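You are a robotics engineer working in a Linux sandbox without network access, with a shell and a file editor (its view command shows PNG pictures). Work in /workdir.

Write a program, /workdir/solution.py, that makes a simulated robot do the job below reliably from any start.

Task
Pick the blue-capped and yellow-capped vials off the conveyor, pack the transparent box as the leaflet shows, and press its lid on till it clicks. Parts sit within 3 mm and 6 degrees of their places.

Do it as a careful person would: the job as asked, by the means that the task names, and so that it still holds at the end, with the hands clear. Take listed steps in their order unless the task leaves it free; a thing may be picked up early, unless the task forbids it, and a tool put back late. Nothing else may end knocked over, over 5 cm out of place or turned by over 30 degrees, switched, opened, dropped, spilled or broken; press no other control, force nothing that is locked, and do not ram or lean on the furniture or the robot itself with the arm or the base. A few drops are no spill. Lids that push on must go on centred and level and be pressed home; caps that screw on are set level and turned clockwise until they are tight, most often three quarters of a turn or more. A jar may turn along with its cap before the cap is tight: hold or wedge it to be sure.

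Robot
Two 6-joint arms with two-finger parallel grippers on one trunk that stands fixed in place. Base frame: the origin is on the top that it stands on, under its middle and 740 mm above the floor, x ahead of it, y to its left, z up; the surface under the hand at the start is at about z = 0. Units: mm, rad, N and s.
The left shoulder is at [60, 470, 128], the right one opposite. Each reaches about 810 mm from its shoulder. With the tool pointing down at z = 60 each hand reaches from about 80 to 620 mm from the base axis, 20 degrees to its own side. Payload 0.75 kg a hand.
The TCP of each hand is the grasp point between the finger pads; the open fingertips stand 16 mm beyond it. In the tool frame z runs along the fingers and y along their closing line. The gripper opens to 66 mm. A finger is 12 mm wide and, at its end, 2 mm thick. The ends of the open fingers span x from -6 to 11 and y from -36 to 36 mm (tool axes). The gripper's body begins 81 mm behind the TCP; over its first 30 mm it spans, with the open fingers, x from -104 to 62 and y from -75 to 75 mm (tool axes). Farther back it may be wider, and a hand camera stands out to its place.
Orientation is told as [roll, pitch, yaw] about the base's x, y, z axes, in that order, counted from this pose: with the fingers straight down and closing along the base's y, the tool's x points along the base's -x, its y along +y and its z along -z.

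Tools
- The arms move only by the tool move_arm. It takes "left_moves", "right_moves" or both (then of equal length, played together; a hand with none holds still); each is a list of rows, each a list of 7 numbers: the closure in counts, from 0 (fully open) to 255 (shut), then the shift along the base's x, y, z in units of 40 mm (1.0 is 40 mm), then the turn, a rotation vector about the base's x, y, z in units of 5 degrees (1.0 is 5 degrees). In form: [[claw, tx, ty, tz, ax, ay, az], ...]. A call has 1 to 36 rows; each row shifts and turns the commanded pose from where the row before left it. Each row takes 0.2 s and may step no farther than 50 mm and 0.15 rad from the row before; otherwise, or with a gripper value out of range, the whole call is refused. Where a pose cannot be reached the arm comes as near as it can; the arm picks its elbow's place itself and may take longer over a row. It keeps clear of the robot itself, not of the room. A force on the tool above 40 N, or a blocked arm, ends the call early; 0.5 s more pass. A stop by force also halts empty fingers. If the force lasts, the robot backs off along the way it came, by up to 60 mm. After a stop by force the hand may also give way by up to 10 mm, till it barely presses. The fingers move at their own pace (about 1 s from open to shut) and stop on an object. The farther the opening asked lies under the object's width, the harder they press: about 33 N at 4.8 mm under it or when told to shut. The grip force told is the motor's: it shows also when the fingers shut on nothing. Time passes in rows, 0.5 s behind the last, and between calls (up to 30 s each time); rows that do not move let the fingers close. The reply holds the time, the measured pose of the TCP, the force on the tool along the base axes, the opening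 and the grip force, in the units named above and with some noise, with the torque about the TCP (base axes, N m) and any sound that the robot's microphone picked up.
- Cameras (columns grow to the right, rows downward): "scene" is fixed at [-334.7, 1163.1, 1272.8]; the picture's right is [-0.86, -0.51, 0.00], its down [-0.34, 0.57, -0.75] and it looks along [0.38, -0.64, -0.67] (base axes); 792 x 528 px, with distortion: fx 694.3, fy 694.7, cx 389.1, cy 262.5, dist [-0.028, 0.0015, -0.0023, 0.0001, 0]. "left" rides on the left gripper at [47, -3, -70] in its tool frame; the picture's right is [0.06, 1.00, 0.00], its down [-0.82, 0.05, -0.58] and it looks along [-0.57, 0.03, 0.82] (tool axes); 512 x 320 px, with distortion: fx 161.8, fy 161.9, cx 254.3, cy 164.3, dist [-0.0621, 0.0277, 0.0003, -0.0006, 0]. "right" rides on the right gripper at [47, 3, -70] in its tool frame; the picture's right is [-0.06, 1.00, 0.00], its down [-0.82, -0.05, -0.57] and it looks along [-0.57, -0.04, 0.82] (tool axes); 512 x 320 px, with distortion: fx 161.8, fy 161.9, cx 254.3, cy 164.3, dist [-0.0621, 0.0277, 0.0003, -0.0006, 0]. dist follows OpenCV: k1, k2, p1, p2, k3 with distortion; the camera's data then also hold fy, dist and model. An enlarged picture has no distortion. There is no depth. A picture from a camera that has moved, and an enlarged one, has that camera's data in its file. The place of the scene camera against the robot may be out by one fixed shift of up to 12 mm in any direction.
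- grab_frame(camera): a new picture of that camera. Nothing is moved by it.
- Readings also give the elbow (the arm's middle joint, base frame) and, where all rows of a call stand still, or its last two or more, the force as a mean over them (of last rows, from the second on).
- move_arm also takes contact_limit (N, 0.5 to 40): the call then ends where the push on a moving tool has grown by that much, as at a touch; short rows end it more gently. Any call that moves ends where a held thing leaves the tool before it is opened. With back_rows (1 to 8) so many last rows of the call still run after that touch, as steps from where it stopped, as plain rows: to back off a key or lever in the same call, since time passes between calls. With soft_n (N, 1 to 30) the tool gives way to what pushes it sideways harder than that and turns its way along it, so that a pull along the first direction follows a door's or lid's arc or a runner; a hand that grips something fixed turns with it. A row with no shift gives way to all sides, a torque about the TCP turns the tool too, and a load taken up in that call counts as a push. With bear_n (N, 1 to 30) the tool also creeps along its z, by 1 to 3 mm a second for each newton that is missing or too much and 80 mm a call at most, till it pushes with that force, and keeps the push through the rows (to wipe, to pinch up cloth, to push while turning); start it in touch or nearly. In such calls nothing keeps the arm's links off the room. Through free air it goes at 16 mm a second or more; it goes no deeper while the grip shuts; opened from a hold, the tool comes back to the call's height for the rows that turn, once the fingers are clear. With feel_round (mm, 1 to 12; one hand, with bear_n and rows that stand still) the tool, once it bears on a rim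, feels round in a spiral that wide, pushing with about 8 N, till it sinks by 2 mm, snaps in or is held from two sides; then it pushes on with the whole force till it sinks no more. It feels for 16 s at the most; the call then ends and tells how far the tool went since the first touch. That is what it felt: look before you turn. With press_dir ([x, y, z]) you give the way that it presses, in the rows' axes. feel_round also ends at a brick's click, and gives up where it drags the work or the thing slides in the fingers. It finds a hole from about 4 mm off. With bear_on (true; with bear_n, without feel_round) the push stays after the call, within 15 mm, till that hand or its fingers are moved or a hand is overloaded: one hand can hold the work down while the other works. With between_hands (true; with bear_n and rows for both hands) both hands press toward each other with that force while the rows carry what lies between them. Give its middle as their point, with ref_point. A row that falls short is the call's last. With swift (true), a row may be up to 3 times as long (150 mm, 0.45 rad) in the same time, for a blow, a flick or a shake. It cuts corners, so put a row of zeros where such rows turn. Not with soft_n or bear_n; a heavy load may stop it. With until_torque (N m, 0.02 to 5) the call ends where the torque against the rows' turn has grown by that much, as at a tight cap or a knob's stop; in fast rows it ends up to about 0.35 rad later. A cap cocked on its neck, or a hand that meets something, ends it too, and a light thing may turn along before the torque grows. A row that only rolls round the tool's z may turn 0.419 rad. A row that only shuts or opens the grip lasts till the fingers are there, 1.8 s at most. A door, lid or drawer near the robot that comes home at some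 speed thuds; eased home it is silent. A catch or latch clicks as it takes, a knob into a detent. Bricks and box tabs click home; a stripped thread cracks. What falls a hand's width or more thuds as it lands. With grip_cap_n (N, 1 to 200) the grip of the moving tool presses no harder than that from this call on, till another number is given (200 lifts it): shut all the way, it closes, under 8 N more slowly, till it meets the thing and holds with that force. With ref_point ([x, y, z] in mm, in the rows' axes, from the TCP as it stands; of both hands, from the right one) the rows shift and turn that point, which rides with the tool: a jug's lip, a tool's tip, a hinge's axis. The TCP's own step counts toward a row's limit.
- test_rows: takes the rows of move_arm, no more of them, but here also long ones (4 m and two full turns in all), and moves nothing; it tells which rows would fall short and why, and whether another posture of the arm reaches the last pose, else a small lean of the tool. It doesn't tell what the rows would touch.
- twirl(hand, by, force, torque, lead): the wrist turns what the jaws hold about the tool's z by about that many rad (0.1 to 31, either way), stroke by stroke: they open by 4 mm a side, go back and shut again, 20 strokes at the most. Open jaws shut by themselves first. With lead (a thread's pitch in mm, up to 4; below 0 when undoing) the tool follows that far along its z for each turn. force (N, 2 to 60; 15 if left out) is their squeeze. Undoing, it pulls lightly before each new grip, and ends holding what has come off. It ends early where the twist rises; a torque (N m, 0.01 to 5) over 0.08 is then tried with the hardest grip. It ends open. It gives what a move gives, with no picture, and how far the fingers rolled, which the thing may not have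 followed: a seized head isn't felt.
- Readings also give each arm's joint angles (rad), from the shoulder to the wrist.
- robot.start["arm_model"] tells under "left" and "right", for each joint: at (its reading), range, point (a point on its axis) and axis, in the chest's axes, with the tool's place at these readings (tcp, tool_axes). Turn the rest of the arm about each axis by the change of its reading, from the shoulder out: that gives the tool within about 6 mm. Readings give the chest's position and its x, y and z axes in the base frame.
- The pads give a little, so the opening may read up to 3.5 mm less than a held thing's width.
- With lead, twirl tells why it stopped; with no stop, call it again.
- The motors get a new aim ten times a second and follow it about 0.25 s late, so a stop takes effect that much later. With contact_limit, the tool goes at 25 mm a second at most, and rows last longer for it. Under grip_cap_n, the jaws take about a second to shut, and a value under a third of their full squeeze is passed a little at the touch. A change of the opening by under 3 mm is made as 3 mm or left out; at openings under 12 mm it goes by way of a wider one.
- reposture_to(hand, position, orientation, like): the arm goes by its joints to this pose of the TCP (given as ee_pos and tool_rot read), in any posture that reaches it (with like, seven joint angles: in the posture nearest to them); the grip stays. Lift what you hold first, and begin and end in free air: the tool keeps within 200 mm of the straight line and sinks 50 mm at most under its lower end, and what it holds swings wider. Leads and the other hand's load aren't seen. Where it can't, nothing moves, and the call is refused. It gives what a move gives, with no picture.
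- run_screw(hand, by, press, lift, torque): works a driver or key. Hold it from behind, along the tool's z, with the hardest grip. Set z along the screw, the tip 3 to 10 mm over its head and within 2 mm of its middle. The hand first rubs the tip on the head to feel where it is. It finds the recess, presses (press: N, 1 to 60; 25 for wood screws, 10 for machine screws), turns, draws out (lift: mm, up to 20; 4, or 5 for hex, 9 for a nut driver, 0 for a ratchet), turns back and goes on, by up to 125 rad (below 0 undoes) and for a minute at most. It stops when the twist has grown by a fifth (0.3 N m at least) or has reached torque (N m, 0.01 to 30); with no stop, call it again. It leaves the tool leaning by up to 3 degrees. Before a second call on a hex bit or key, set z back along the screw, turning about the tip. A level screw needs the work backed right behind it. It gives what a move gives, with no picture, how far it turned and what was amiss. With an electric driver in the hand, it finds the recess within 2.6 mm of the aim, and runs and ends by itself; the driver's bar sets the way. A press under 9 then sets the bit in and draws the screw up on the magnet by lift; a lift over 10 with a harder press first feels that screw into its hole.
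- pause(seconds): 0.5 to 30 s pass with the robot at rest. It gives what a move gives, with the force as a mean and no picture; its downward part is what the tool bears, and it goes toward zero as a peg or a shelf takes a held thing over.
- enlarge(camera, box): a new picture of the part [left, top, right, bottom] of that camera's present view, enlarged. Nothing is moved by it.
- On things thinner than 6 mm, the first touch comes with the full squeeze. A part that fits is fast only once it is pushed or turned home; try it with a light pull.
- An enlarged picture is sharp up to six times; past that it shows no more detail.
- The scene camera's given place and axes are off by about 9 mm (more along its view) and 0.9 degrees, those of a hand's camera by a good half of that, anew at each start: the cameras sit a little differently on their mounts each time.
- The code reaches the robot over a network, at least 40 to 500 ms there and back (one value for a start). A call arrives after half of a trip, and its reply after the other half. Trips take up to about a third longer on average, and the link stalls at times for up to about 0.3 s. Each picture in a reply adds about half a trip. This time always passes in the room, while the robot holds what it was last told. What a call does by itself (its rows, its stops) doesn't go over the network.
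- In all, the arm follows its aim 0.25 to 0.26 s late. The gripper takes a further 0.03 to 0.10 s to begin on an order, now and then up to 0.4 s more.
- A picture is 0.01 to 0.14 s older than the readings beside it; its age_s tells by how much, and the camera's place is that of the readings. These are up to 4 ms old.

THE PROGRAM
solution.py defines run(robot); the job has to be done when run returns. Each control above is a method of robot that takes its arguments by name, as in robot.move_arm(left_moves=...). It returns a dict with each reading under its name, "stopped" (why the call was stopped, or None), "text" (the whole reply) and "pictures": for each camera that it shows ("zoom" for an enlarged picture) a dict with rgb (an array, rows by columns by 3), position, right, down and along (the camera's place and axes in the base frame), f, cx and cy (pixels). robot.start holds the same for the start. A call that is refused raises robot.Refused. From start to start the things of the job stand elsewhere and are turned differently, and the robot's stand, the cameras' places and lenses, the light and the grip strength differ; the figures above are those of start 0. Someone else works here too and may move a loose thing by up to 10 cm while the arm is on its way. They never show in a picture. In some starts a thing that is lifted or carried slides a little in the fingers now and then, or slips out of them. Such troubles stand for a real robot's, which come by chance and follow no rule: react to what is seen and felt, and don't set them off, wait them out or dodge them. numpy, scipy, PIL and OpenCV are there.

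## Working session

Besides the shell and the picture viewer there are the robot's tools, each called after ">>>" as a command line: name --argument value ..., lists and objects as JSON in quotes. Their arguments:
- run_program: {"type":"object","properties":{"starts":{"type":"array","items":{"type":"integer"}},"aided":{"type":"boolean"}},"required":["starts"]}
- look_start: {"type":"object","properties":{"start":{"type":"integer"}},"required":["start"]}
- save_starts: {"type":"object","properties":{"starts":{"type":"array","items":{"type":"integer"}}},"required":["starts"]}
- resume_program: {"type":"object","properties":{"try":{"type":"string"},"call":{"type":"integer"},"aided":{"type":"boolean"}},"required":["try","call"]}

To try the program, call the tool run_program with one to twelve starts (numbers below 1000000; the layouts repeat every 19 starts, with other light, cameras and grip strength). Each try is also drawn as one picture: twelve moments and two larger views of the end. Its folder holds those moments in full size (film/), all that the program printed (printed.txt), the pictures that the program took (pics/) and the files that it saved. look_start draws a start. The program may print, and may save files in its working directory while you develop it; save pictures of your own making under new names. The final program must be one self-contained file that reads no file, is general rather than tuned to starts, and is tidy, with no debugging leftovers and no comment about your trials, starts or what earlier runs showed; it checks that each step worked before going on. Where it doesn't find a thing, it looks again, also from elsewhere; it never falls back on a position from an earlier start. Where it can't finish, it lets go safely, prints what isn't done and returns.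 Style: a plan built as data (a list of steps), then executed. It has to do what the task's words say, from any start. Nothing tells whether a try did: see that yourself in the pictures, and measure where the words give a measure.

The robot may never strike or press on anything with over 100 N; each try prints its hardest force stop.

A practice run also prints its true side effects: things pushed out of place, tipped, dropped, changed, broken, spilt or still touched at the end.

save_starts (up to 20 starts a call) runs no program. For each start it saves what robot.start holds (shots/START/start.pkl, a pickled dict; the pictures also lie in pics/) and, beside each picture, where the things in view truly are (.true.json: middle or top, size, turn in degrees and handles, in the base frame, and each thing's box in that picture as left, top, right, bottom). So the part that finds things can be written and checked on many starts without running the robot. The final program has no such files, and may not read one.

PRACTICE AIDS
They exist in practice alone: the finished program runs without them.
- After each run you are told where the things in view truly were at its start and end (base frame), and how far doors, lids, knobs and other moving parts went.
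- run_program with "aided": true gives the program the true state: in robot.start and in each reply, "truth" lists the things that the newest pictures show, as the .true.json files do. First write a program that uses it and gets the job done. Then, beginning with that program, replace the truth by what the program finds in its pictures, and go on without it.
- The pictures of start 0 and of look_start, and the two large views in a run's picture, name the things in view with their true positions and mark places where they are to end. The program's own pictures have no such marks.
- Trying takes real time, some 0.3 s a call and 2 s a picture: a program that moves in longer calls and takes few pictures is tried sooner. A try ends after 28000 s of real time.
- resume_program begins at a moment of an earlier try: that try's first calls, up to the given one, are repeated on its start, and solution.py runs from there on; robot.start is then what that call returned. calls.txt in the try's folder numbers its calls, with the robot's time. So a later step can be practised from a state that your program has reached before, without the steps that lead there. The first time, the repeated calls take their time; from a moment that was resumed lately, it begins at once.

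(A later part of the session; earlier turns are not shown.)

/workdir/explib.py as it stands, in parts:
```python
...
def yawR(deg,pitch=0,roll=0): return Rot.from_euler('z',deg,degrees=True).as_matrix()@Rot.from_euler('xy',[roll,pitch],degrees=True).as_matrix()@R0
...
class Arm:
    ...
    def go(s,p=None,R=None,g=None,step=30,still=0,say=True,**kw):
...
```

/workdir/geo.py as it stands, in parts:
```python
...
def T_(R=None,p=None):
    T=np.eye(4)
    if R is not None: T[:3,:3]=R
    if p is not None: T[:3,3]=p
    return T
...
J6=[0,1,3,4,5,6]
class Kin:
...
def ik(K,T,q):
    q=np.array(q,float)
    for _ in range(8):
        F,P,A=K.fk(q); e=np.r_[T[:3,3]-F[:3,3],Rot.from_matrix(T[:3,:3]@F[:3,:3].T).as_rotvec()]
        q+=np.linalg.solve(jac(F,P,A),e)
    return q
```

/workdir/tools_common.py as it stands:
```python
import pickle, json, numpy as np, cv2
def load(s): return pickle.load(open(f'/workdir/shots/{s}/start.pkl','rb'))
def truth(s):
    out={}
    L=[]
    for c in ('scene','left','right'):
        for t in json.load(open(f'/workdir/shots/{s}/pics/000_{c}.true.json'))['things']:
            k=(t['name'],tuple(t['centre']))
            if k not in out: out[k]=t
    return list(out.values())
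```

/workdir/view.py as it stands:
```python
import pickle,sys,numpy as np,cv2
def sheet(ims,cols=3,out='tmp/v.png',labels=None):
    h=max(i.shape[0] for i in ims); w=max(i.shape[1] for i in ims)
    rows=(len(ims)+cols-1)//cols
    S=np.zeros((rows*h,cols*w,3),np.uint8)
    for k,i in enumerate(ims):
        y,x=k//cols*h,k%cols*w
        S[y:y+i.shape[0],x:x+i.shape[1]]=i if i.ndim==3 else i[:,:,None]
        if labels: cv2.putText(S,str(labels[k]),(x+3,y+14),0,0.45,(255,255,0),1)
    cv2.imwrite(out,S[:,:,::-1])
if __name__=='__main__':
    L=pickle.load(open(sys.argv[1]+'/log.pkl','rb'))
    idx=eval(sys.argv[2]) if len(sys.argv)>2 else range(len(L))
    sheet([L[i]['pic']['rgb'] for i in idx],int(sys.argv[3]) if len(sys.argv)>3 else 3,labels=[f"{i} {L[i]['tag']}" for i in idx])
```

View /workdir/tmp/v1.png

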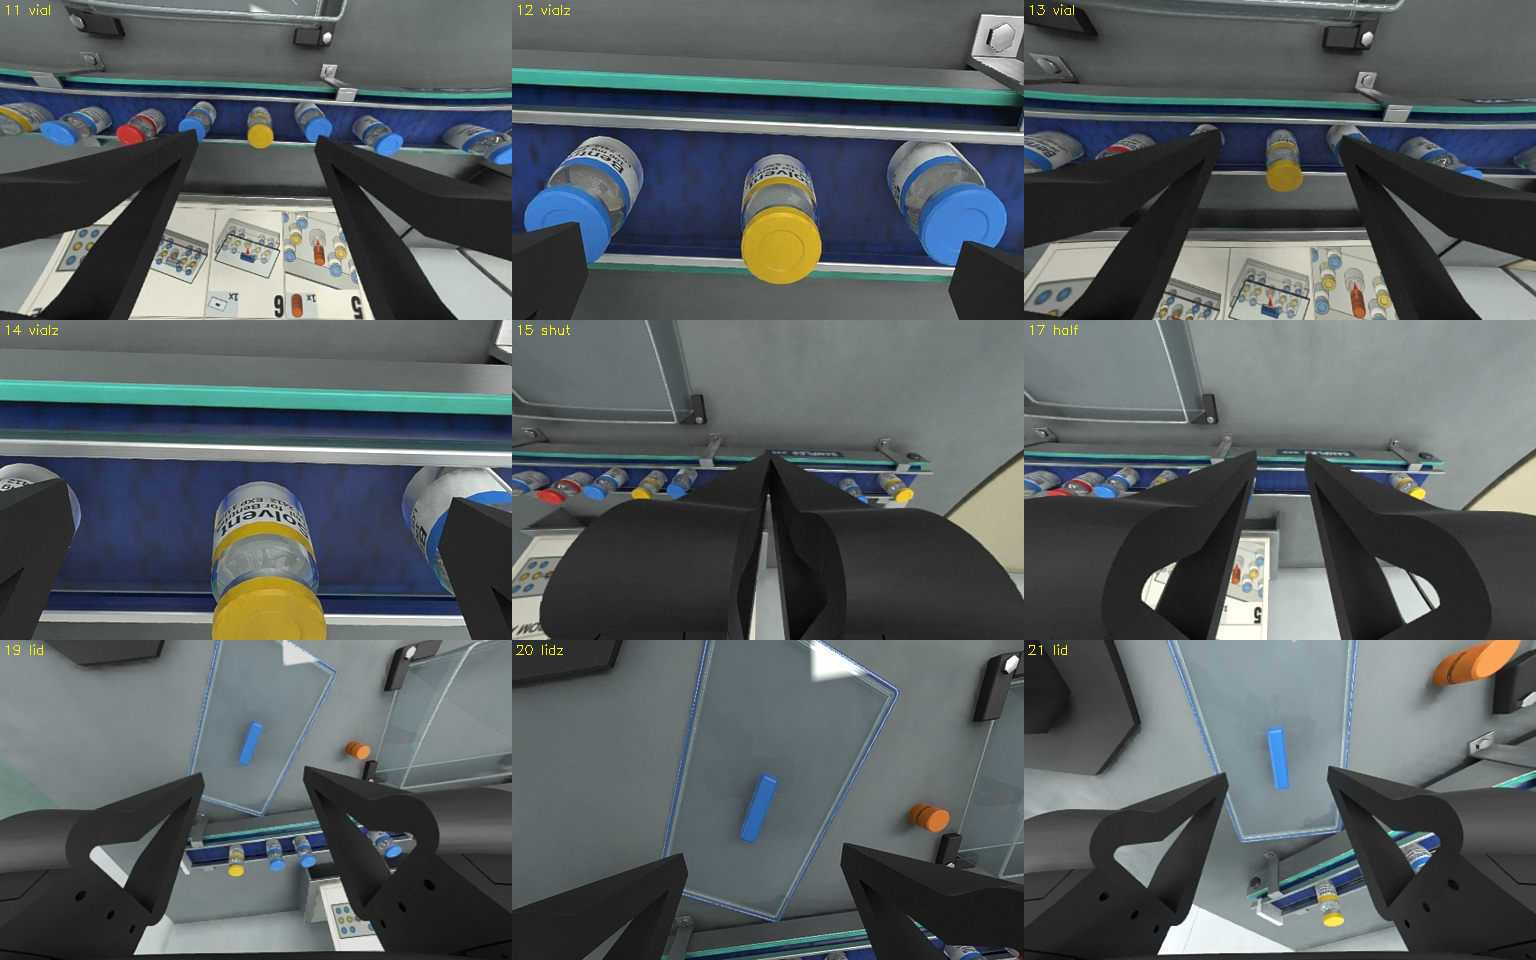

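View /workdir/tmp/v.png

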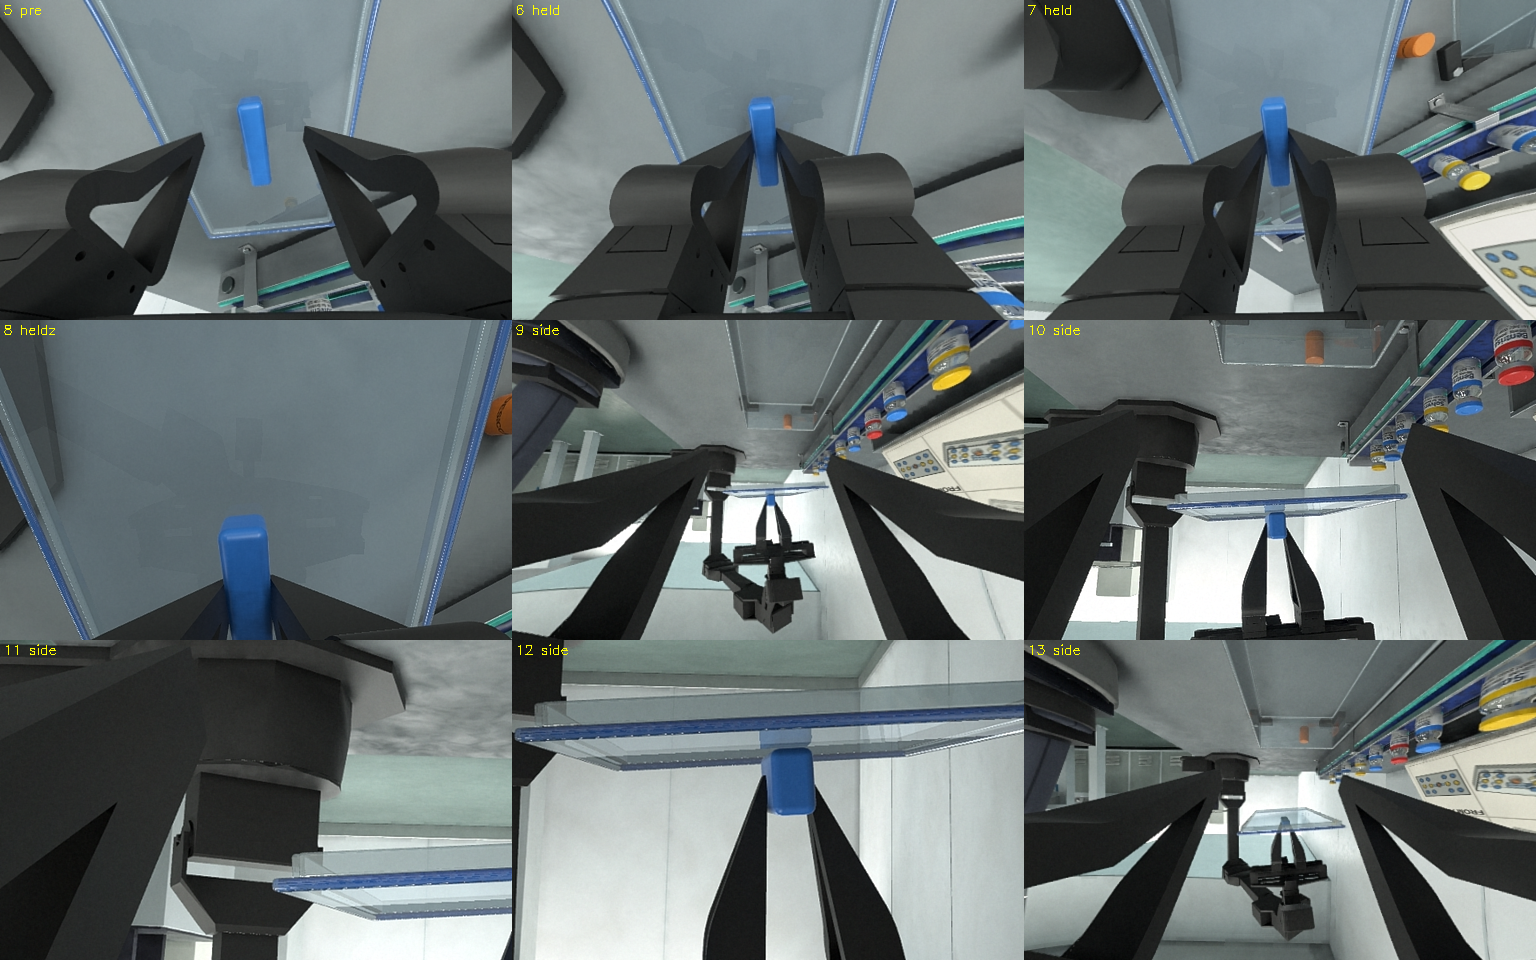

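```bash
cd /workdir; cat mk.sh; cat > e7.py <<'E'
def run(robot):
    rng=np.random.default_rng(1)
    out=[]
    for h,P,yaw,pitch in (('left',[270,110,170],-50,-15),('right',[230,-130,170],45,-20)):
        a=Arm(robot,h)
        if h=='left':
            b=Arm(robot,'right'); b.go([300,-330,300],say=False)
        else:
            a=b
        a.go([a.cp[0],a.cp[1],260],say=False); a.go([P[0],P[1],260],yawR(yaw,pitch),say=False); a.go(P,still=2)
        for i in range(110):
            amp=rng.choice([1,2,4,8,16,30]); d=rng.normal(size=3); d*=amp/np.linalg.norm(d)
            if np.linalg.norm(a.cp+d-P)>35: d=-d
            w=rng.normal(size=3)*rng.choice([0,0.3,1])*np.pi/180
            R=Rot.from_rotvec(w).as_matrix()@a.cR
            if np.linalg.norm(Rot.from_matrix(R@yawR(yaw,pitch).T).as_rotvec())>0.06: R=Rot.from_rotvec(-w).as_matrix()@a.cR
            step=rng.choice([2,30])
            r=a.go(a.cp+d,R,step=step,still=2,say=False)
            out.append(dict(h=h,cp=a.cp.copy(),cR=a.cR.copy(),p=a.p,R=a.R,q=a.q,f=a.f,step=step,t=r['time']))
        print(r['text'])
        a.go([a.cp[0],a.cp[1],280],say=False); a.go([300,330 if h=='left' else -330,300],yawR(0),say=False)
    pickle.dump(out,open('log.pkl','wb'))
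E
./mk.sh e7.py
```

```text
#!/bin/bash
cat explib.py $1 > solution.py
```

>>> run_program --starts '[0,11]'

```text
start 0: the program ran to its end; ended at 370 s after 231 calls; force stops 0; side effects: none; picture: runs/011_start0/film.png
truly, at the start (base frame, mm): vial insert middle [243.0, 385.0, 19.0], turned 99.0 degrees; blue-capped sample vial middle [439.0, 426.0, 74.0], turned -99.0 degrees; blue-capped sample vial middle [428.0, 365.0, 74.0], turned -101.0 degrees; yellow-capped solvent vial middle [426.0, 315.0, 74.0], turned -135.0 degrees; blue-capped sample vial middle [432.0, 252.0, 74.0], turned -117.0 degrees; blue-capped sample vial middle [435.0, 195.0, 74.0], turned -50.0 degrees; yellow-capped solvent vial middle [429.0, 133.0, 74.0], turned -91.0 degrees; blue-capped sample vial middle [426.0, 74.0, 74.0], turned -84.0 degrees; blue-capped sample vial middle [434.0, -46.0, 74.0], turned -117.0 degrees; yellow-capped solvent vial middle [434.0, -107.0, 74.0], turned -138.0 degrees; blue-capped sample vial middle [437.0, -333.0, 74.0], turned 63.0 degrees; blue-capped sample vial middle [427.0, -225.0, 74.0], turned -108.0 degrees; yellow-capped solvent vial middle [428.0, -287.0, 74.0], turned -125.0 degrees; desiccant canister middle [125.0, -103.0, 16.0], turned 106.0 degrees; transparent lid middle [229.0, -258.0, 16.0], turned -143.0 degrees; red-capped sample vial middle [434.0, 16.0, 74.0], turned -134.0 degrees
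truly, at the end (base frame, mm): vial insert middle [243.0, 385.0, 19.0], turned 99.0 degrees; blue-capped sample vial middle [439.0, 426.0, 74.0], turned -99.0 degrees; blue-capped sample vial middle [428.0, 365.0, 74.0], turned -101.0 degrees; yellow-capped solvent vial middle [426.0, 315.0, 74.0], turned -135.0 degrees; blue-capped sample vial middle [432.0, 252.0, 74.0], turned -117.0 degrees; blue-capped sample vial middle [435.0, 195.0, 74.0], turned -50.0 degrees; yellow-capped solvent vial middle [429.0, 133.0, 74.0], turned -91.0 degrees; blue-capped sample vial middle [426.0, 74.0, 74.0], turned -84.0 degrees; blue-capped sample vial middle [434.0, -46.0, 74.0], turned -117.0 degrees; yellow-capped solvent vial middle [434.0, -107.0, 74.0], turned -138.0 degrees; blue-capped sample vial middle [437.0, -333.0, 74.0], turned 63.0 degrees; blue-capped sample vial middle [427.0, -225.0, 74.0], turned -108.0 degrees; yellow-capped solvent vial middle [428.0, -287.0, 74.0], turned -125.0 degrees; desiccant canister middle [125.0, -103.0, 16.0], turned 106.0 degrees; transparent lid middle [229.0, -258.0, 16.0], turned -143.0 degrees; large transparent box middle [275.0, 75.0, 31.0], turned -90.0 degrees
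left t 7.3 cmd [270. 110. 170.] err [-0.2  2.   7.5] rot [-0.72  0.04 -0.21] F [ 0.7 -1.1  5.4] w 65.9
time: 180.3
left_ee_pos: [231.6, 151.7, 186.4]
left_tool_rot: [0.007, -0.267, -0.908]
left_ft_force: [0.0, -1.5, -7.2]
left_mean force: [-0.07, -1.62, -6.18]
left_ft_torque: [-0.18, -0.18, 0.0]
left_gripper_width: 65.9
left_grip_force: 0.0
left_joint angles: [1.11, -0.147, 0.0, 1.901, -0.066, 1.129, 0.223]
left_elbow: [67.1, 456.0, 434.0]
right_ee_pos: [300.5, -332.7, 306.9]
right_tool_rot: [0.0, 0.002, 0.0]
right_ft_force: [0.0, -0.2, -1.2]
right_mean force: [0.31, -0.13, -0.33]
right_ft_torque: [0.0, -0.01, 0.0]
right_gripper_width: 65.9
right_grip_force: 0.1
right_joint angles: [0.518, -0.241, 0.0, 1.566, 0.002, 1.819, 0.517]
right_elbow: [48.1, -477.0, 433.9]
left joints allow a turn about the tool's z of: [3.142, -2.793]
chest position: [0.0, -0.1, 128.1]
chest axes: [[1.0, 0.0, 0.0], [0.0, 1.0, 0.0], [0.0, 0.0, 1.0]]
right t 188.3 cmd [ 230. -130.  170.] err [-0.9  0.9 12.5] rot [1.16 0.44 0.34] F [1.2 0.8 5.7] w 65.9
time: 366.8
left_ee_pos: [298.2, 328.8, 299.7]
left_tool_rot: [-0.002, 0.002, -0.006]
left_ft_force: [1.1, -0.6, -0.5]
left_mean force: [0.34, -0.03, 0.05]
left_ft_torque: [-0.01, -0.03, 0.01]
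left_gripper_width: 65.9
left_grip_force: 0.0
left_joint angles: [0.532, -0.246, 0.0, 1.595, 0.003, 1.794, 0.527]
left_elbow: [47.0, 478.0, 432.9]
right_ee_pos: [217.5, -150.3, 172.4]
right_tool_rot: [0.026, -0.332, 0.778]
right_ft_force: [5.2, 9.6, 3.1]
right_mean force: [5.26, 9.36, 2.9]
right_ft_torque: [-0.21, 0.19, -0.01]
right_gripper_width: 65.9
right_grip_force: 0.0
right_joint angles: [1.168, -0.187, 0.0, 2.002, -0.117, 1.012, 0.429]
right_elbow: [61.0, -467.0, 434.1]
right joints allow a turn about the tool's z of: [2.618, -3.491]
chest position: [0.0, -0.1, 128.1]
chest axes: [[1.0, 0.0, 0.0], [0.0, 1.0, 0.0], [0.0, 0.0, 1.0]]

start 11: the program ran to its end; ended at 381 s after 231 calls; force stops 0; side effects: none; picture: runs/011_start11/film.png
truly, at the start (base frame, mm): vial insert middle [195.0, 297.0, 19.0], turned 10.0 degrees; blue-capped sample vial middle [436.0, 406.0, 74.0], turned -88.0 degrees; blue-capped sample vial middle [439.0, 324.0, 74.0], turned 95.0 degrees; yellow-capped solvent vial middle [426.0, 265.0, 74.0], turned -135.0 degrees; blue-capped sample vial middle [435.0, 222.0, 74.0], turned 2.0 degrees; blue-capped sample vial middle [435.0, 145.0, 74.0], turned -50.0 degrees; yellow-capped solvent vial middle [429.0, 83.0, 74.0], turned -91.0 degrees; blue-capped sample vial middle [425.0, 14.0, 74.0], turned -88.0 degrees; blue-capped sample vial middle [434.0, -96.0, 74.0], turned -117.0 degrees; yellow-capped solvent vial middle [434.0, -157.0, 74.0], turned -138.0 degrees; blue-capped sample vial middle [432.0, -222.0, 74.0], turned -90.0 degrees; blue-capped sample vial middle [431.0, -395.0, 74.0], turned -3.0 degrees; yellow-capped solvent vial middle [428.0, -337.0, 74.0], turned -125.0 degrees;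 desiccant canister middle [379.0, 32.0, 16.0], turned -115.0 degrees; transparent lid middle [143.0, -256.0, 16.0], turned -48.0 degrees; red-capped sample vial middle [434.0, -34.0, 74.0], turned -134.0 degrees
truly, at the end (base frame, mm): vial insert middle [195.0, 297.0, 19.0], turned 10.0 degrees; blue-capped sample vial middle [436.0, 406.0, 74.0], turned -88.0 degrees; blue-capped sample vial middle [439.0, 324.0, 74.0], turned 95.0 degrees; yellow-capped solvent vial middle [426.0, 265.0, 74.0], turned -135.0 degrees; blue-capped sample vial middle [435.0, 222.0, 74.0], turned 2.0 degrees; blue-capped sample vial middle [435.0, 145.0, 74.0], turned -50.0 degrees; yellow-capped solvent vial middle [429.0, 83.0, 74.0], turned -91.0 degrees; blue-capped sample vial middle [425.0, 14.0, 74.0], turned -88.0 degrees; blue-capped sample vial middle [434.0, -96.0, 74.0], turned -117.0 degrees; yellow-capped solvent vial middle [434.0, -157.0, 74.0], turned -138.0 degrees; blue-capped sample vial middle [432.0, -222.0, 74.0], turned -90.0 degrees; blue-capped sample vial middle [431.0, -395.0, 74.0], turned -3.0 degrees; yellow-capped solvent vial middle [428.0, -337.0, 74.0], turned -125.0 degrees; desiccant canister middle [379.0, 32.0, 16.0], turned -115.0 degrees; transparent lid middle [143.0, -256.0, 16.0], turned -48.0 degrees; red-capped sample vial middle [434.0, -34.0, 74.0], turned -134.0 degrees
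left t 7.4 cmd [270. 110. 170.] err [0.3 0.  0.8] rot [-0.15  0.52 -0.21] F [ 3.6 -4.2  3.6] w 66.0
time: 185.4
left_ee_pos: [232.7, 149.8, 192.1]
left_tool_rot: [0.0, -0.281, -0.904]
left_ft_force: [-0.5, -0.4, -6.2]
left_mean force: [-0.5, -0.48, -5.67]
left_ft_torque: [-0.26, -0.19, 0.0]
left_gripper_width: 66.0
left_grip_force: 0.0
left_joint angles: [1.108, -0.152, 0.0, 1.888, -0.063, 1.131, 0.222]
left_elbow: [66.1, 458.0, 433.8]
right_ee_pos: [300.5, -329.7, 304.0]
right_tool_rot: [0.0, 0.005, 0.002]
right_ft_force: [0.1, -0.5, 0.1]
right_mean force: [0.29, 0.25, 0.23]
right_ft_torque: [-0.03, -0.02, 0.03]
right_gripper_width: 66.0
right_grip_force: 0.0
right_joint angles: [0.525, -0.236, 0.0, 1.571, 0.003, 1.813, 0.525]
right_elbow: [49.0, -476.0, 434.1]
left joints allow a turn about the tool's z of: [3.142, -2.793]
chest position: [-0.0, 0.1, 128.0]
chest axes: [[1.0, 0.0, 0.0], [0.0, 1.0, 0.0], [0.0, 0.0, 1.0]]
right t 193.7 cmd [ 230. -130.  170.] err [-1.2 -1.8 10.3] rot [1.16 0.28 0.47] F [0.6 1.7 5.4] w 66.0
time: 377.6
left_ee_pos: [299.2, 328.6, 302.0]
left_tool_rot: [-0.007, 0.004, 0.001]
left_ft_force: [-0.8, 0.6, -0.6]
left_mean force: [0.0, -0.05, -0.13]
left_ft_torque: [0.01, 0.02, 0.01]
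left_gripper_width: 66.0
left_grip_force: 0.0
left_joint angles: [0.529, -0.243, 0.0, 1.585, 0.009, 1.801, 0.531]
left_elbow: [47.9, 477.0, 433.9]
right_ee_pos: [217.5, -149.3, 172.1]
right_tool_rot: [0.026, -0.332, 0.782]
right_ft_force: [3.9, 9.9, 2.3]
right_mean force: [4.64, 8.81, 2.65]
right_ft_torque: [-0.2, 0.17, -0.05]
right_gripper_width: 66.0
right_grip_force: 0.1
right_joint angles: [1.169, -0.183, 0.0, 2.0, -0.115, 1.011, 0.428]
right_elbow: [60.9, -467.0, 434.2]
right joints allow a turn about the tool's z of: [2.618, -3.491]
chest position: [-0.0, 0.1, 128.0]
chest axes: [[1.0, 0.0, 0.0], [0.0, 1.0, 0.0], [0.0, 0.0, 1.0]]
```

```bash
cd /workdir; cat > g8.py <<'E'
from geo import *
from tools_common import load
import matplotlib; matplotlib.use('Agg'); import matplotlib.pyplot as plt
np.set_printoptions(linewidth=200,suppress=True,precision=2)
fig,ax=plt.subplots(4,6,figsize=(20,11)); r=0
D={}
for s in (0,11):
    L=pickle.load(open(f'runs/011_start{s}/log.pkl','rb')); st=load(s)
    for h in ('left','right'):
        K=Kin(st,h); M=[l for l in L if l['h']==h]
        Q=np.array([ik(K,T_(l['R'],l['p']),l['q'][J6]) for l in M]); C=np.array([ik(K,T_(l['cR'],l['cp']),l['q'][J6]) for l in M])
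        print(s,h,'fk vs joints',np.degrees(Q-np.array([l['q'][J6] for l in M])).std(0))
        Q=np.degrees(Q);C=np.degrees(C); D[s,h]=(Q,C,np.array([l['step'] for l in M]))
        for j in range(6):
            sl=D[s,h][2][1:]==2
            x=C[1:,j]-Q[:-1,j]; y=C[1:,j]-Q[1:,j]
            ax[r,j].plot(x[sl],y[sl],'b.',x[~sl],y[~sl],'r.'); ax[r,j].grid(); ax[r,j].set_xlim(-3,3); ax[r,j].set_title(f'{s} {h} J{j+1}')
        r+=1
pickle.dump(D,open('tmp/play.pkl','wb'))
plt.tight_layout(); plt.savefig('tmp/v.png',dpi=75)
E
python3 g8.py
```

```text
Traceback (most recent call last):
  File "/workdir/g8.py", line 3, in <module>
    import matplotlib; matplotlib.use('Agg'); import matplotlib.pyplot as plt
    ^^^^^^^^^^^^^^^^^
ModuleNotFoundError: No module named 'matplotlib'
```

View /workdir/tmp/v.png

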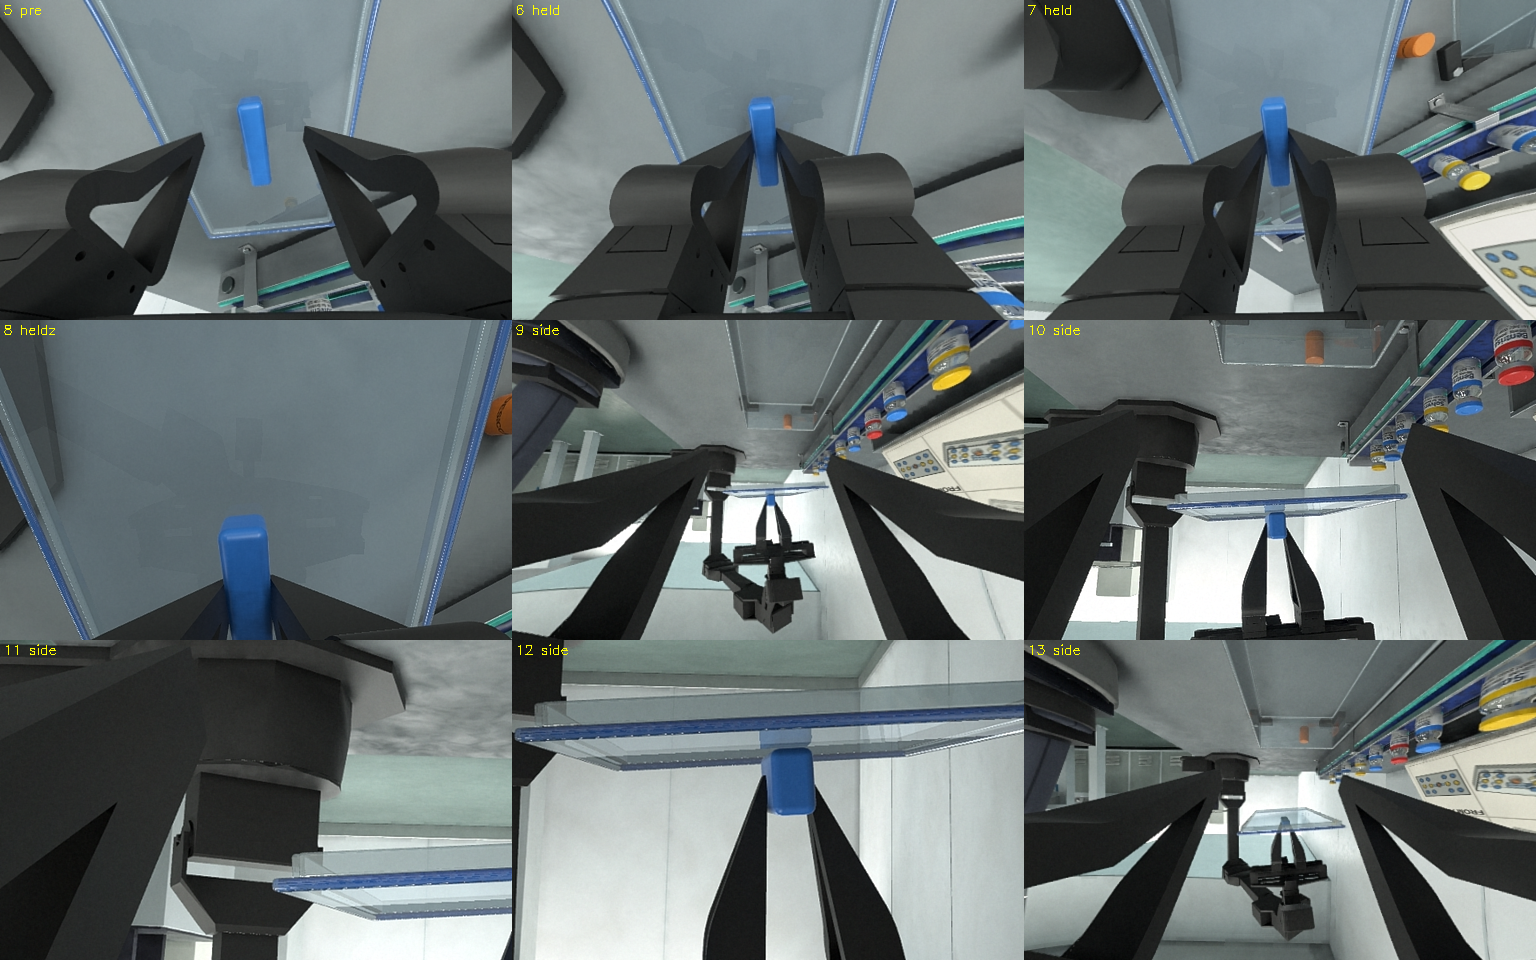

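```bash
cd /workdir; cat > plot.py <<'E'
import numpy as np, cv2
def panel(series,xl,yl,title='',w=250,h=200):
    im=np.full((h,w,3),255,np.uint8)
    X=lambda x:int((x-xl[0])/(xl[1]-xl[0])*(w-1)); Y=lambda y:int((yl[1]-y)/(yl[1]-yl[0])*(h-1))
    for g in np.arange(np.ceil(xl[0]),xl[1]): cv2.line(im,(X(g),0),(X(g),h),(225,)*3)
    for g in np.arange(np.ceil(yl[0]*2)/2,yl[1],.5): cv2.line(im,(0,Y(g)),(w,Y(g)),(225,)*3)
    cv2.line(im,(X(0),0),(X(0),h),(150,)*3); cv2.line(im,(0,Y(0)),(w,Y(0)),(150,)*3)
    for (x,y),c in zip(series,[(0,0,255),(255,0,0),(0,150,0)]):
        for a,b in zip(x,y): cv2.circle(im,(X(a),Y(b)),2,c,-1)
    cv2.putText(im,title,(3,12),0,.4,(0,0,0),1); cv2.rectangle(im,(0,0),(w-1,h-1),(0,0,0))
    return im
E
cat > g8.py <<'E'
from geo import *
from tools_common import load
from plot import panel
from view import sheet
np.set_printoptions(linewidth=200,suppress=True,precision=2)
D={}; ims=[]
for s in (0,11):
    L=pickle.load(open(f'runs/011_start{s}/log.pkl','rb')); st=load(s)
    for h in ('left','right'):
        K=Kin(st,h); M=[l for l in L if l['h']==h]
        Q=np.array([ik(K,T_(l['R'],l['p']),l['q'][J6]) for l in M]); C=np.array([ik(K,T_(l['cR'],l['cp']),l['q'][J6]) for l in M])
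        print(s,h,'fk vs joints',np.degrees(Q-np.array([l['q'][J6] for l in M])).std(0))
        Q=np.degrees(Q);C=np.degrees(C); D[s,h]=(Q,C,np.array([l['step'] for l in M]))
        for j in range(6):
            sl=D[s,h][2][1:]==2
            x=C[1:,j]-Q[:-1,j]; y=C[1:,j]-Q[1:,j]
            ims.append(panel([(x[sl],y[sl]),(x[~sl],y[~sl])],(-3,3),(-1.5,1.5),f'{s} {h} J{j+1}'))
pickle.dump(D,open('tmp/play.pkl','wb')); sheet(ims,6)
E
python3 g8.py
```

```text
0 left fk vs joints [0.04 0.05 0.05 0.06 0.06 0.07]
0 right fk vs joints [0.04 0.04 0.05 0.06 0.06 0.08]
11 left fk vs joints [0.04 0.04 0.05 0.06 0.06 0.07]
11 right fk vs joints [0.04 0.04 0.05 0.06 0.06 0.08]
```

View /workdir/tmp/v.png

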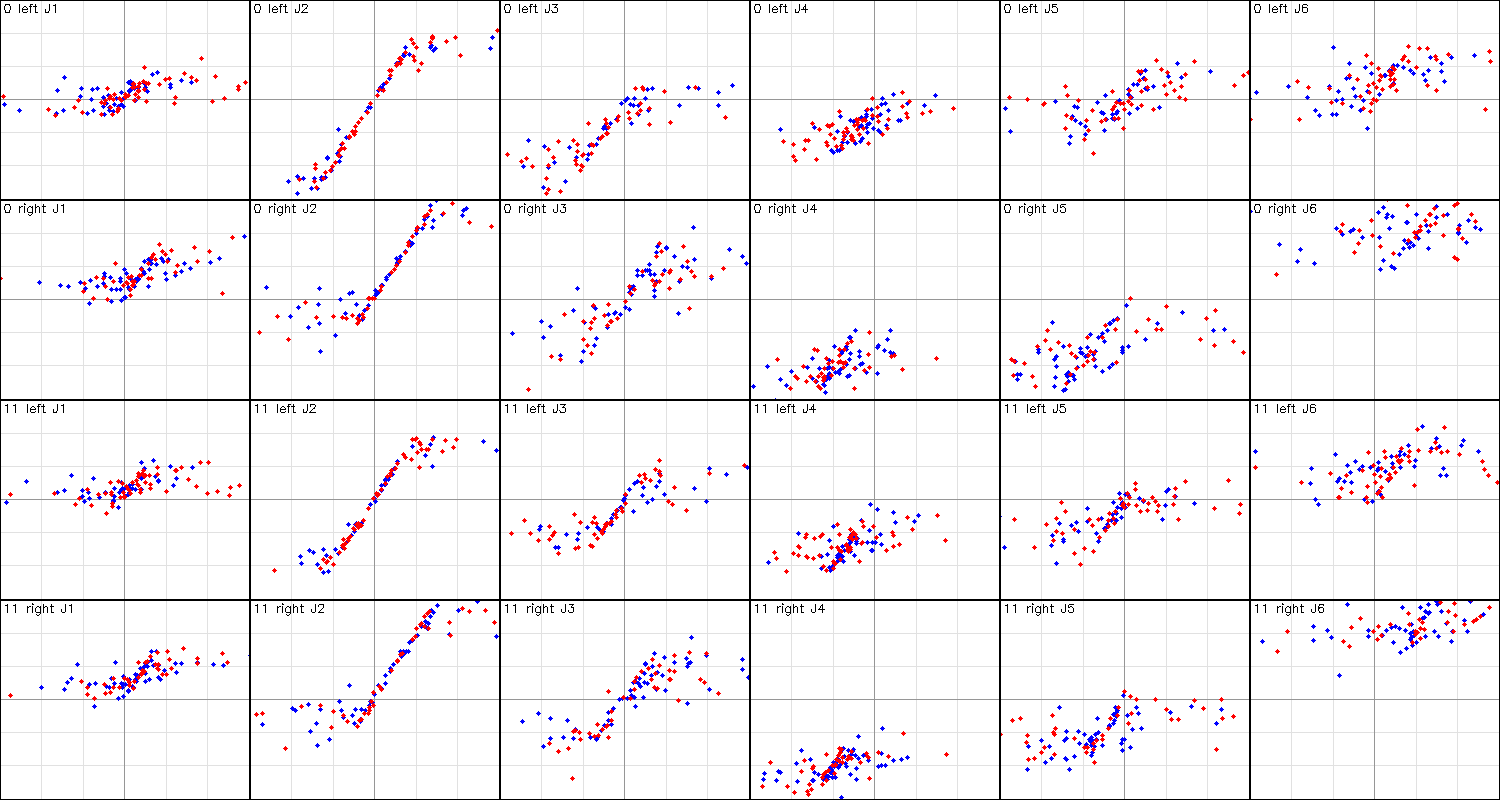

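```bash
cd /workdir; cat > g9.py <<'E'
from geo import *
from plot import panel
from view import sheet
np.set_printoptions(linewidth=200,suppress=True,precision=2)
D=pickle.load(open('tmp/play.pkl','rb')); ims=[]
for k,(Q,C,st) in D.items():
    for j in range(6):
        d=Q[1:,j]-Q[:-1,j]; y=C[1:,j]-Q[1:,j]; q=Q[1:,j]-(Q[:,j].mean() if k[0]==0 else D[0,k[1]][0][:,j].mean())
        u=d>0.15; v=d<-0.15; m=(y[u].mean()+y[v].mean())/2
        print(k,j,'band',round((y[u].mean()-y[v].mean())/2,2),'mid',round(m,2),'sd',y[u].std().round(2),y[v].std().round(2),'n',u.sum(),v.sum())
        ims.append(panel([(q[u],y[u]-m),(q[v],y[v]-m)],(-6,6),(-1.5,1.5),f'{k} J{j+1}'))
sheet(ims,6)
E
python3 g9.py
```

```text
(0, 'left') 0 band 0.11 mid 0.09 sd 0.15 0.14 n 37 41
(0, 'left') 1 band 0.98 mid -0.19 sd 0.15 0.23 n 22 22
(0, 'left') 2 band 0.44 mid -0.51 sd 0.19 0.32 n 39 41
(0, 'left') 3 band 0.14 mid -0.42 sd 0.2 0.19 n 41 33
(0, 'left') 4 band 0.22 mid -0.0 sd 0.28 0.21 n 41 37
(0, 'left') 5 band 0.14 mid 0.3 sd 0.26 0.25 n 38 45
(0, 'right') 0 band 0.15 mid 0.39 sd 0.2 0.12 n 33 40
(0, 'right') 1 band 0.83 mid 0.62 sd 0.24 0.24 n 23 26
(0, 'right') 2 band 0.44 mid -0.02 sd 0.28 0.34 n 44 31
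(0, 'right') 3 band 0.1 mid -1.04 sd 0.2 0.22 n 38 33
(0, 'right') 4 band 0.15 mid -0.78 sd 0.26 0.25 n 32 46
(0, 'right') 5 band 0.1 mid 1.1 sd 0.27 0.28 n 42 40
(11, 'left') 0 band 0.1 mid 0.19 sd 0.15 0.13 n 32 40
(11, 'left') 1 band 0.83 mid -0.06 sd 0.12 0.15 n 22 23
(11, 'left') 2 band 0.37 mid -0.14 sd 0.23 0.16 n 36 37
(11, 'left') 3 band 0.08 mid -0.66 sd 0.2 0.19 n 38 29
(11, 'left') 4 band 0.21 mid -0.24 sd 0.16 0.23 n 34 39
(11, 'left') 5 band 0.13 mid 0.48 sd 0.24 0.22 n 34 44
(11, 'right') 0 band 0.15 mid 0.38 sd 0.14 0.14 n 35 39
(11, 'right') 1 band 0.74 mid 0.49 sd 0.17 0.2 n 20 27
(11, 'right') 2 band 0.41 mid -0.07 sd 0.26 0.21 n 46 28
(11, 'right') 3 band 0.1 mid -1.02 sd 0.19 0.18 n 41 30
(11, 'right') 4 band 0.16 mid -0.49 sd 0.26 0.21 n 33 46
(11, 'right') 5 band 0.11 mid 1.16 sd 0.23 0.24 n 40 38
```

View /workdir/tmp/v.png

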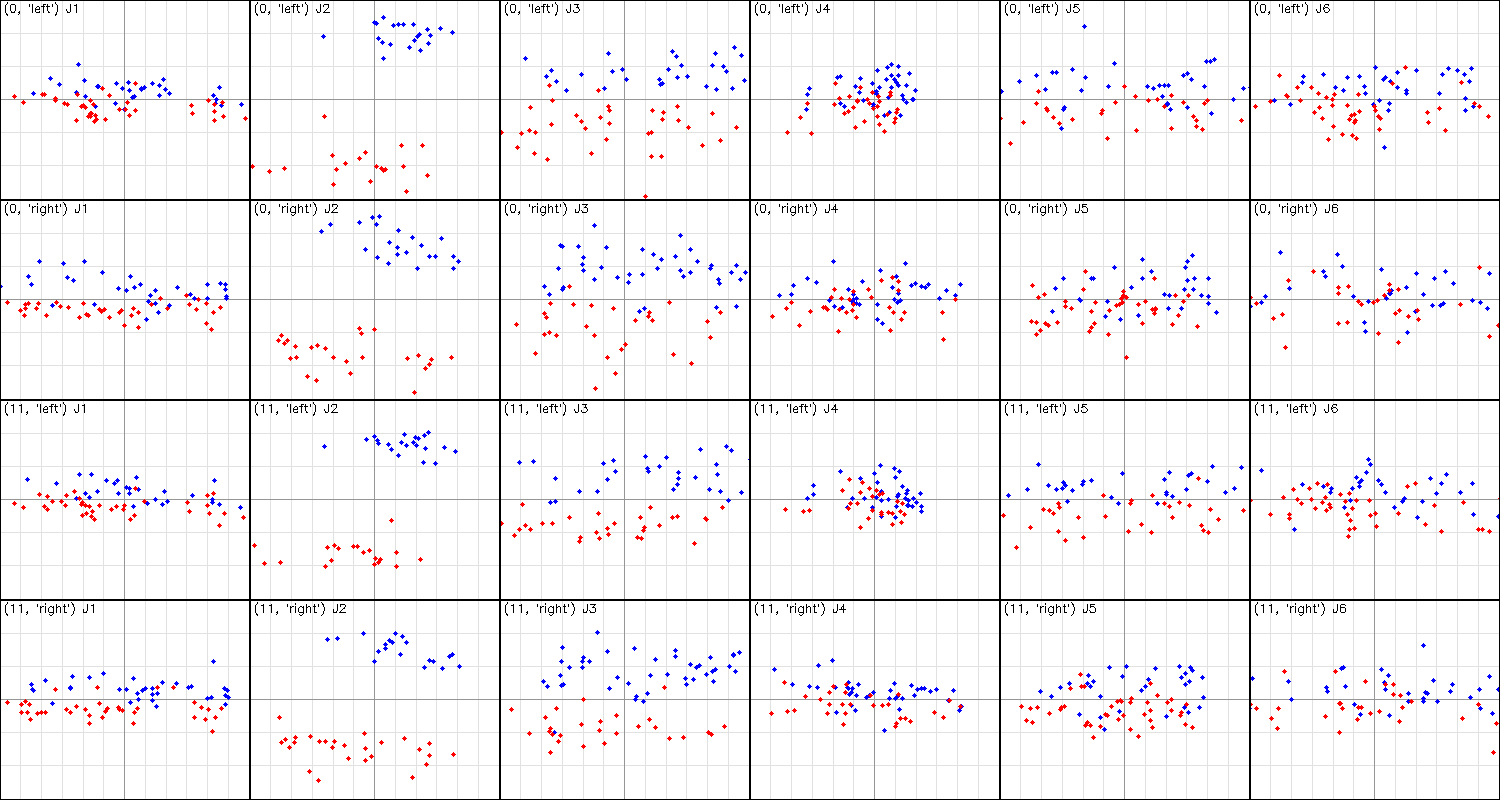

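```bash
cd /workdir; cat > g9.py <<'E'
from geo import *
from plot import panel
from view import sheet
np.set_printoptions(linewidth=200,suppress=True,precision=2)
D=pickle.load(open('tmp/play.pkl','rb')); ims=[]
B=np.array([.15,.85,.45,.15,.2,.15])
R={}
for k,(Q,C,st) in D.items():
    G=C-Q; res=np.zeros_like(G); g=np.zeros(6); mid=G.mean(0)
    for i in range(1,len(Q)):
        pred=np.clip(C[i]-Q[i-1]-mid,-B,B); res[i]=G[i]-mid-pred
    R[k]=res
    print(k,'sd',res.std(0),'lag1',np.array([np.corrcoef(res[1:-1,j],res[2:,j])[0,1] for j in range(6)]))
    print(np.corrcoef(res.T))
for h in('left','right'):
    print(h,np.array([np.corrcoef(R[0,h][:,j],R[11,h][:,j])[0,1] for j in range(6)]))
    for j in range(6):
        t=np.arange(110)/10
        ims.append(panel([(t,(D[0,h][1]-D[0,h][0])[:,j]),(t,(D[11,h][1]-D[11,h][0])[:,j])],(0,11),(-2,2),f'{h} J{j+1}',w=500,h=200))
sheet(ims,3)
E
python3 g9.py; head -c 1500 runs/011_start0/calls.txt
```

```text
(0, 'left') sd [0.13 0.16 0.22 0.17 0.22 0.23] lag1 [0.22 0.07 0.33 0.18 0.36 0.17]
[[ 1.   -0.02  0.02 -0.56 -0.03  0.68]
 [-0.02  1.   -0.39  0.05  0.25  0.08]
 [ 0.02 -0.39  1.   -0.08 -0.74  0.07]
 [-0.56  0.05 -0.08  1.    0.21 -0.67]
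 [-0.03  0.25 -0.74  0.21  1.   -0.11]
 [ 0.68  0.08  0.07 -0.67 -0.11  1.  ]]
(0, 'right') sd [0.15 0.17 0.26 0.18 0.24 0.26] lag1 [0.34 0.46 0.5  0.22 0.42 0.28]
[[ 1.   -0.19  0.18 -0.61 -0.01  0.71]
 [-0.19  1.   -0.67  0.18  0.37 -0.08]
 [ 0.18 -0.67  1.   -0.3  -0.67  0.22]
 [-0.61  0.18 -0.3   1.    0.26 -0.72]
 [-0.01  0.37 -0.67  0.26  1.   -0.16]
 [ 0.71 -0.08  0.22 -0.72 -0.16  1.  ]]
(11, 'left') sd [0.13 0.09 0.17 0.17 0.17 0.21] lag1 [0.29 0.24 0.27 0.2  0.34 0.14]
[[ 1.   -0.03 -0.04 -0.52  0.12  0.7 ]
 [-0.03  1.   -0.41 -0.04  0.14 -0.08]
 [-0.04 -0.41  1.    0.05 -0.59 -0.01]
 [-0.52 -0.04  0.05  1.   -0.04 -0.63]
 [ 0.12  0.14 -0.59 -0.04  1.   -0.04]
 [ 0.7  -0.08 -0.01 -0.63 -0.04  1.  ]]
(11, 'right') sd [0.12 0.15 0.2  0.15 0.2  0.21] lag1 [ 0.29  0.42  0.47  0.05  0.4  -0.03]
[[ 1.    0.04  0.06 -0.55 -0.08  0.74]
 [ 0.04  1.   -0.6   0.02  0.34 -0.1 ]
 [ 0.06 -0.6   1.   -0.13 -0.7   0.17]
 [-0.55  0.02 -0.13  1.    0.09 -0.66]
 [-0.08  0.34 -0.7   0.09  1.   -0.1 ]
 [ 0.74 -0.1   0.17 -0.66 -0.1   1.  ]]
left [0.34 0.17 0.27 0.34 0.3  0.13]
right [0.35 0.47 0.47 0.25 0.43 0.25]
1 2.6 s move_arm
2 3.6 s move_arm
3 5.7 s move_arm
4 7.3 s move_arm
5 8.9 s move_arm
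6 10.2 s move_arm
7 11.4 s move_arm
8 12.6 s move_arm
9 13.8 s move_arm
10 14.9 s move_arm
11 16.1 s move_arm
12 17.3 s move_arm
13 18.5 s move_arm
14 19.6 s move_arm
15 21.0 s move_arm
16 23.8 s move_arm
17 24.9 s move_arm
18 26.1 s move_arm
19 27.3 s move_arm
20 28.7 s move_arm
21 30.0 s move_arm
22 31.2 s move_arm
23 32.4 s move_arm
24 33.8 s move_arm
25 34.9 s move_arm
26 39.1 s move_arm
27 41.7 s move_arm
28 43.0 s move_arm
29 45.6 s move_arm
30 48.4 s move_arm
31 51.0 s move_arm
32 52.1 s move_arm
33 53.3 s move_arm
34 54.5 s move_arm
35 55.6 s move_arm
36 58.2 s move_arm
37 62.2 s move_arm
38 64.2 s move_arm
39 65.3 s move_arm
40 66.5 s move_arm
41 67.7 s move_arm
42 68.8 s move_arm
43 70.0 s move_arm
44 71.4 s move_arm
45 72.6 s move_arm
46 74.5 s move_arm
47 75.9 s move_arm
48 77.9 s move_arm
49 79.0 s move_arm
50 81.0 s move_arm
51 82.2 s move_arm
52 83.3 s move_arm
53 84.5 s move_arm
54 85.7 s move_arm
55 86.9 s move_arm
56 88.0 s move_arm
57 89.2 s move_arm
58 93.4 s move_arm
59 94.6 s move_arm
60 95.9 s move_arm
61 97.1 s move_arm
62 98.5 s move_arm
63 99.6 s move_arm
64 100.8 s move_arm
65 102.4 s move_arm
66 103.5 s move_arm
67 105.5 s move_arm
68 109.7 s move_arm
69 111.7 s move_arm
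70 113.0 s move_arm
71 114.4 s move_arm
72 115.6 s move_arm
73 116.8 s move_arm
74 117.9 s move_arm
75 119.1 s move_arm
76 120.3 s move_arm
77 121.4 s move_arm
78 122.6 s move_arm
79 123.8 s move_a
```

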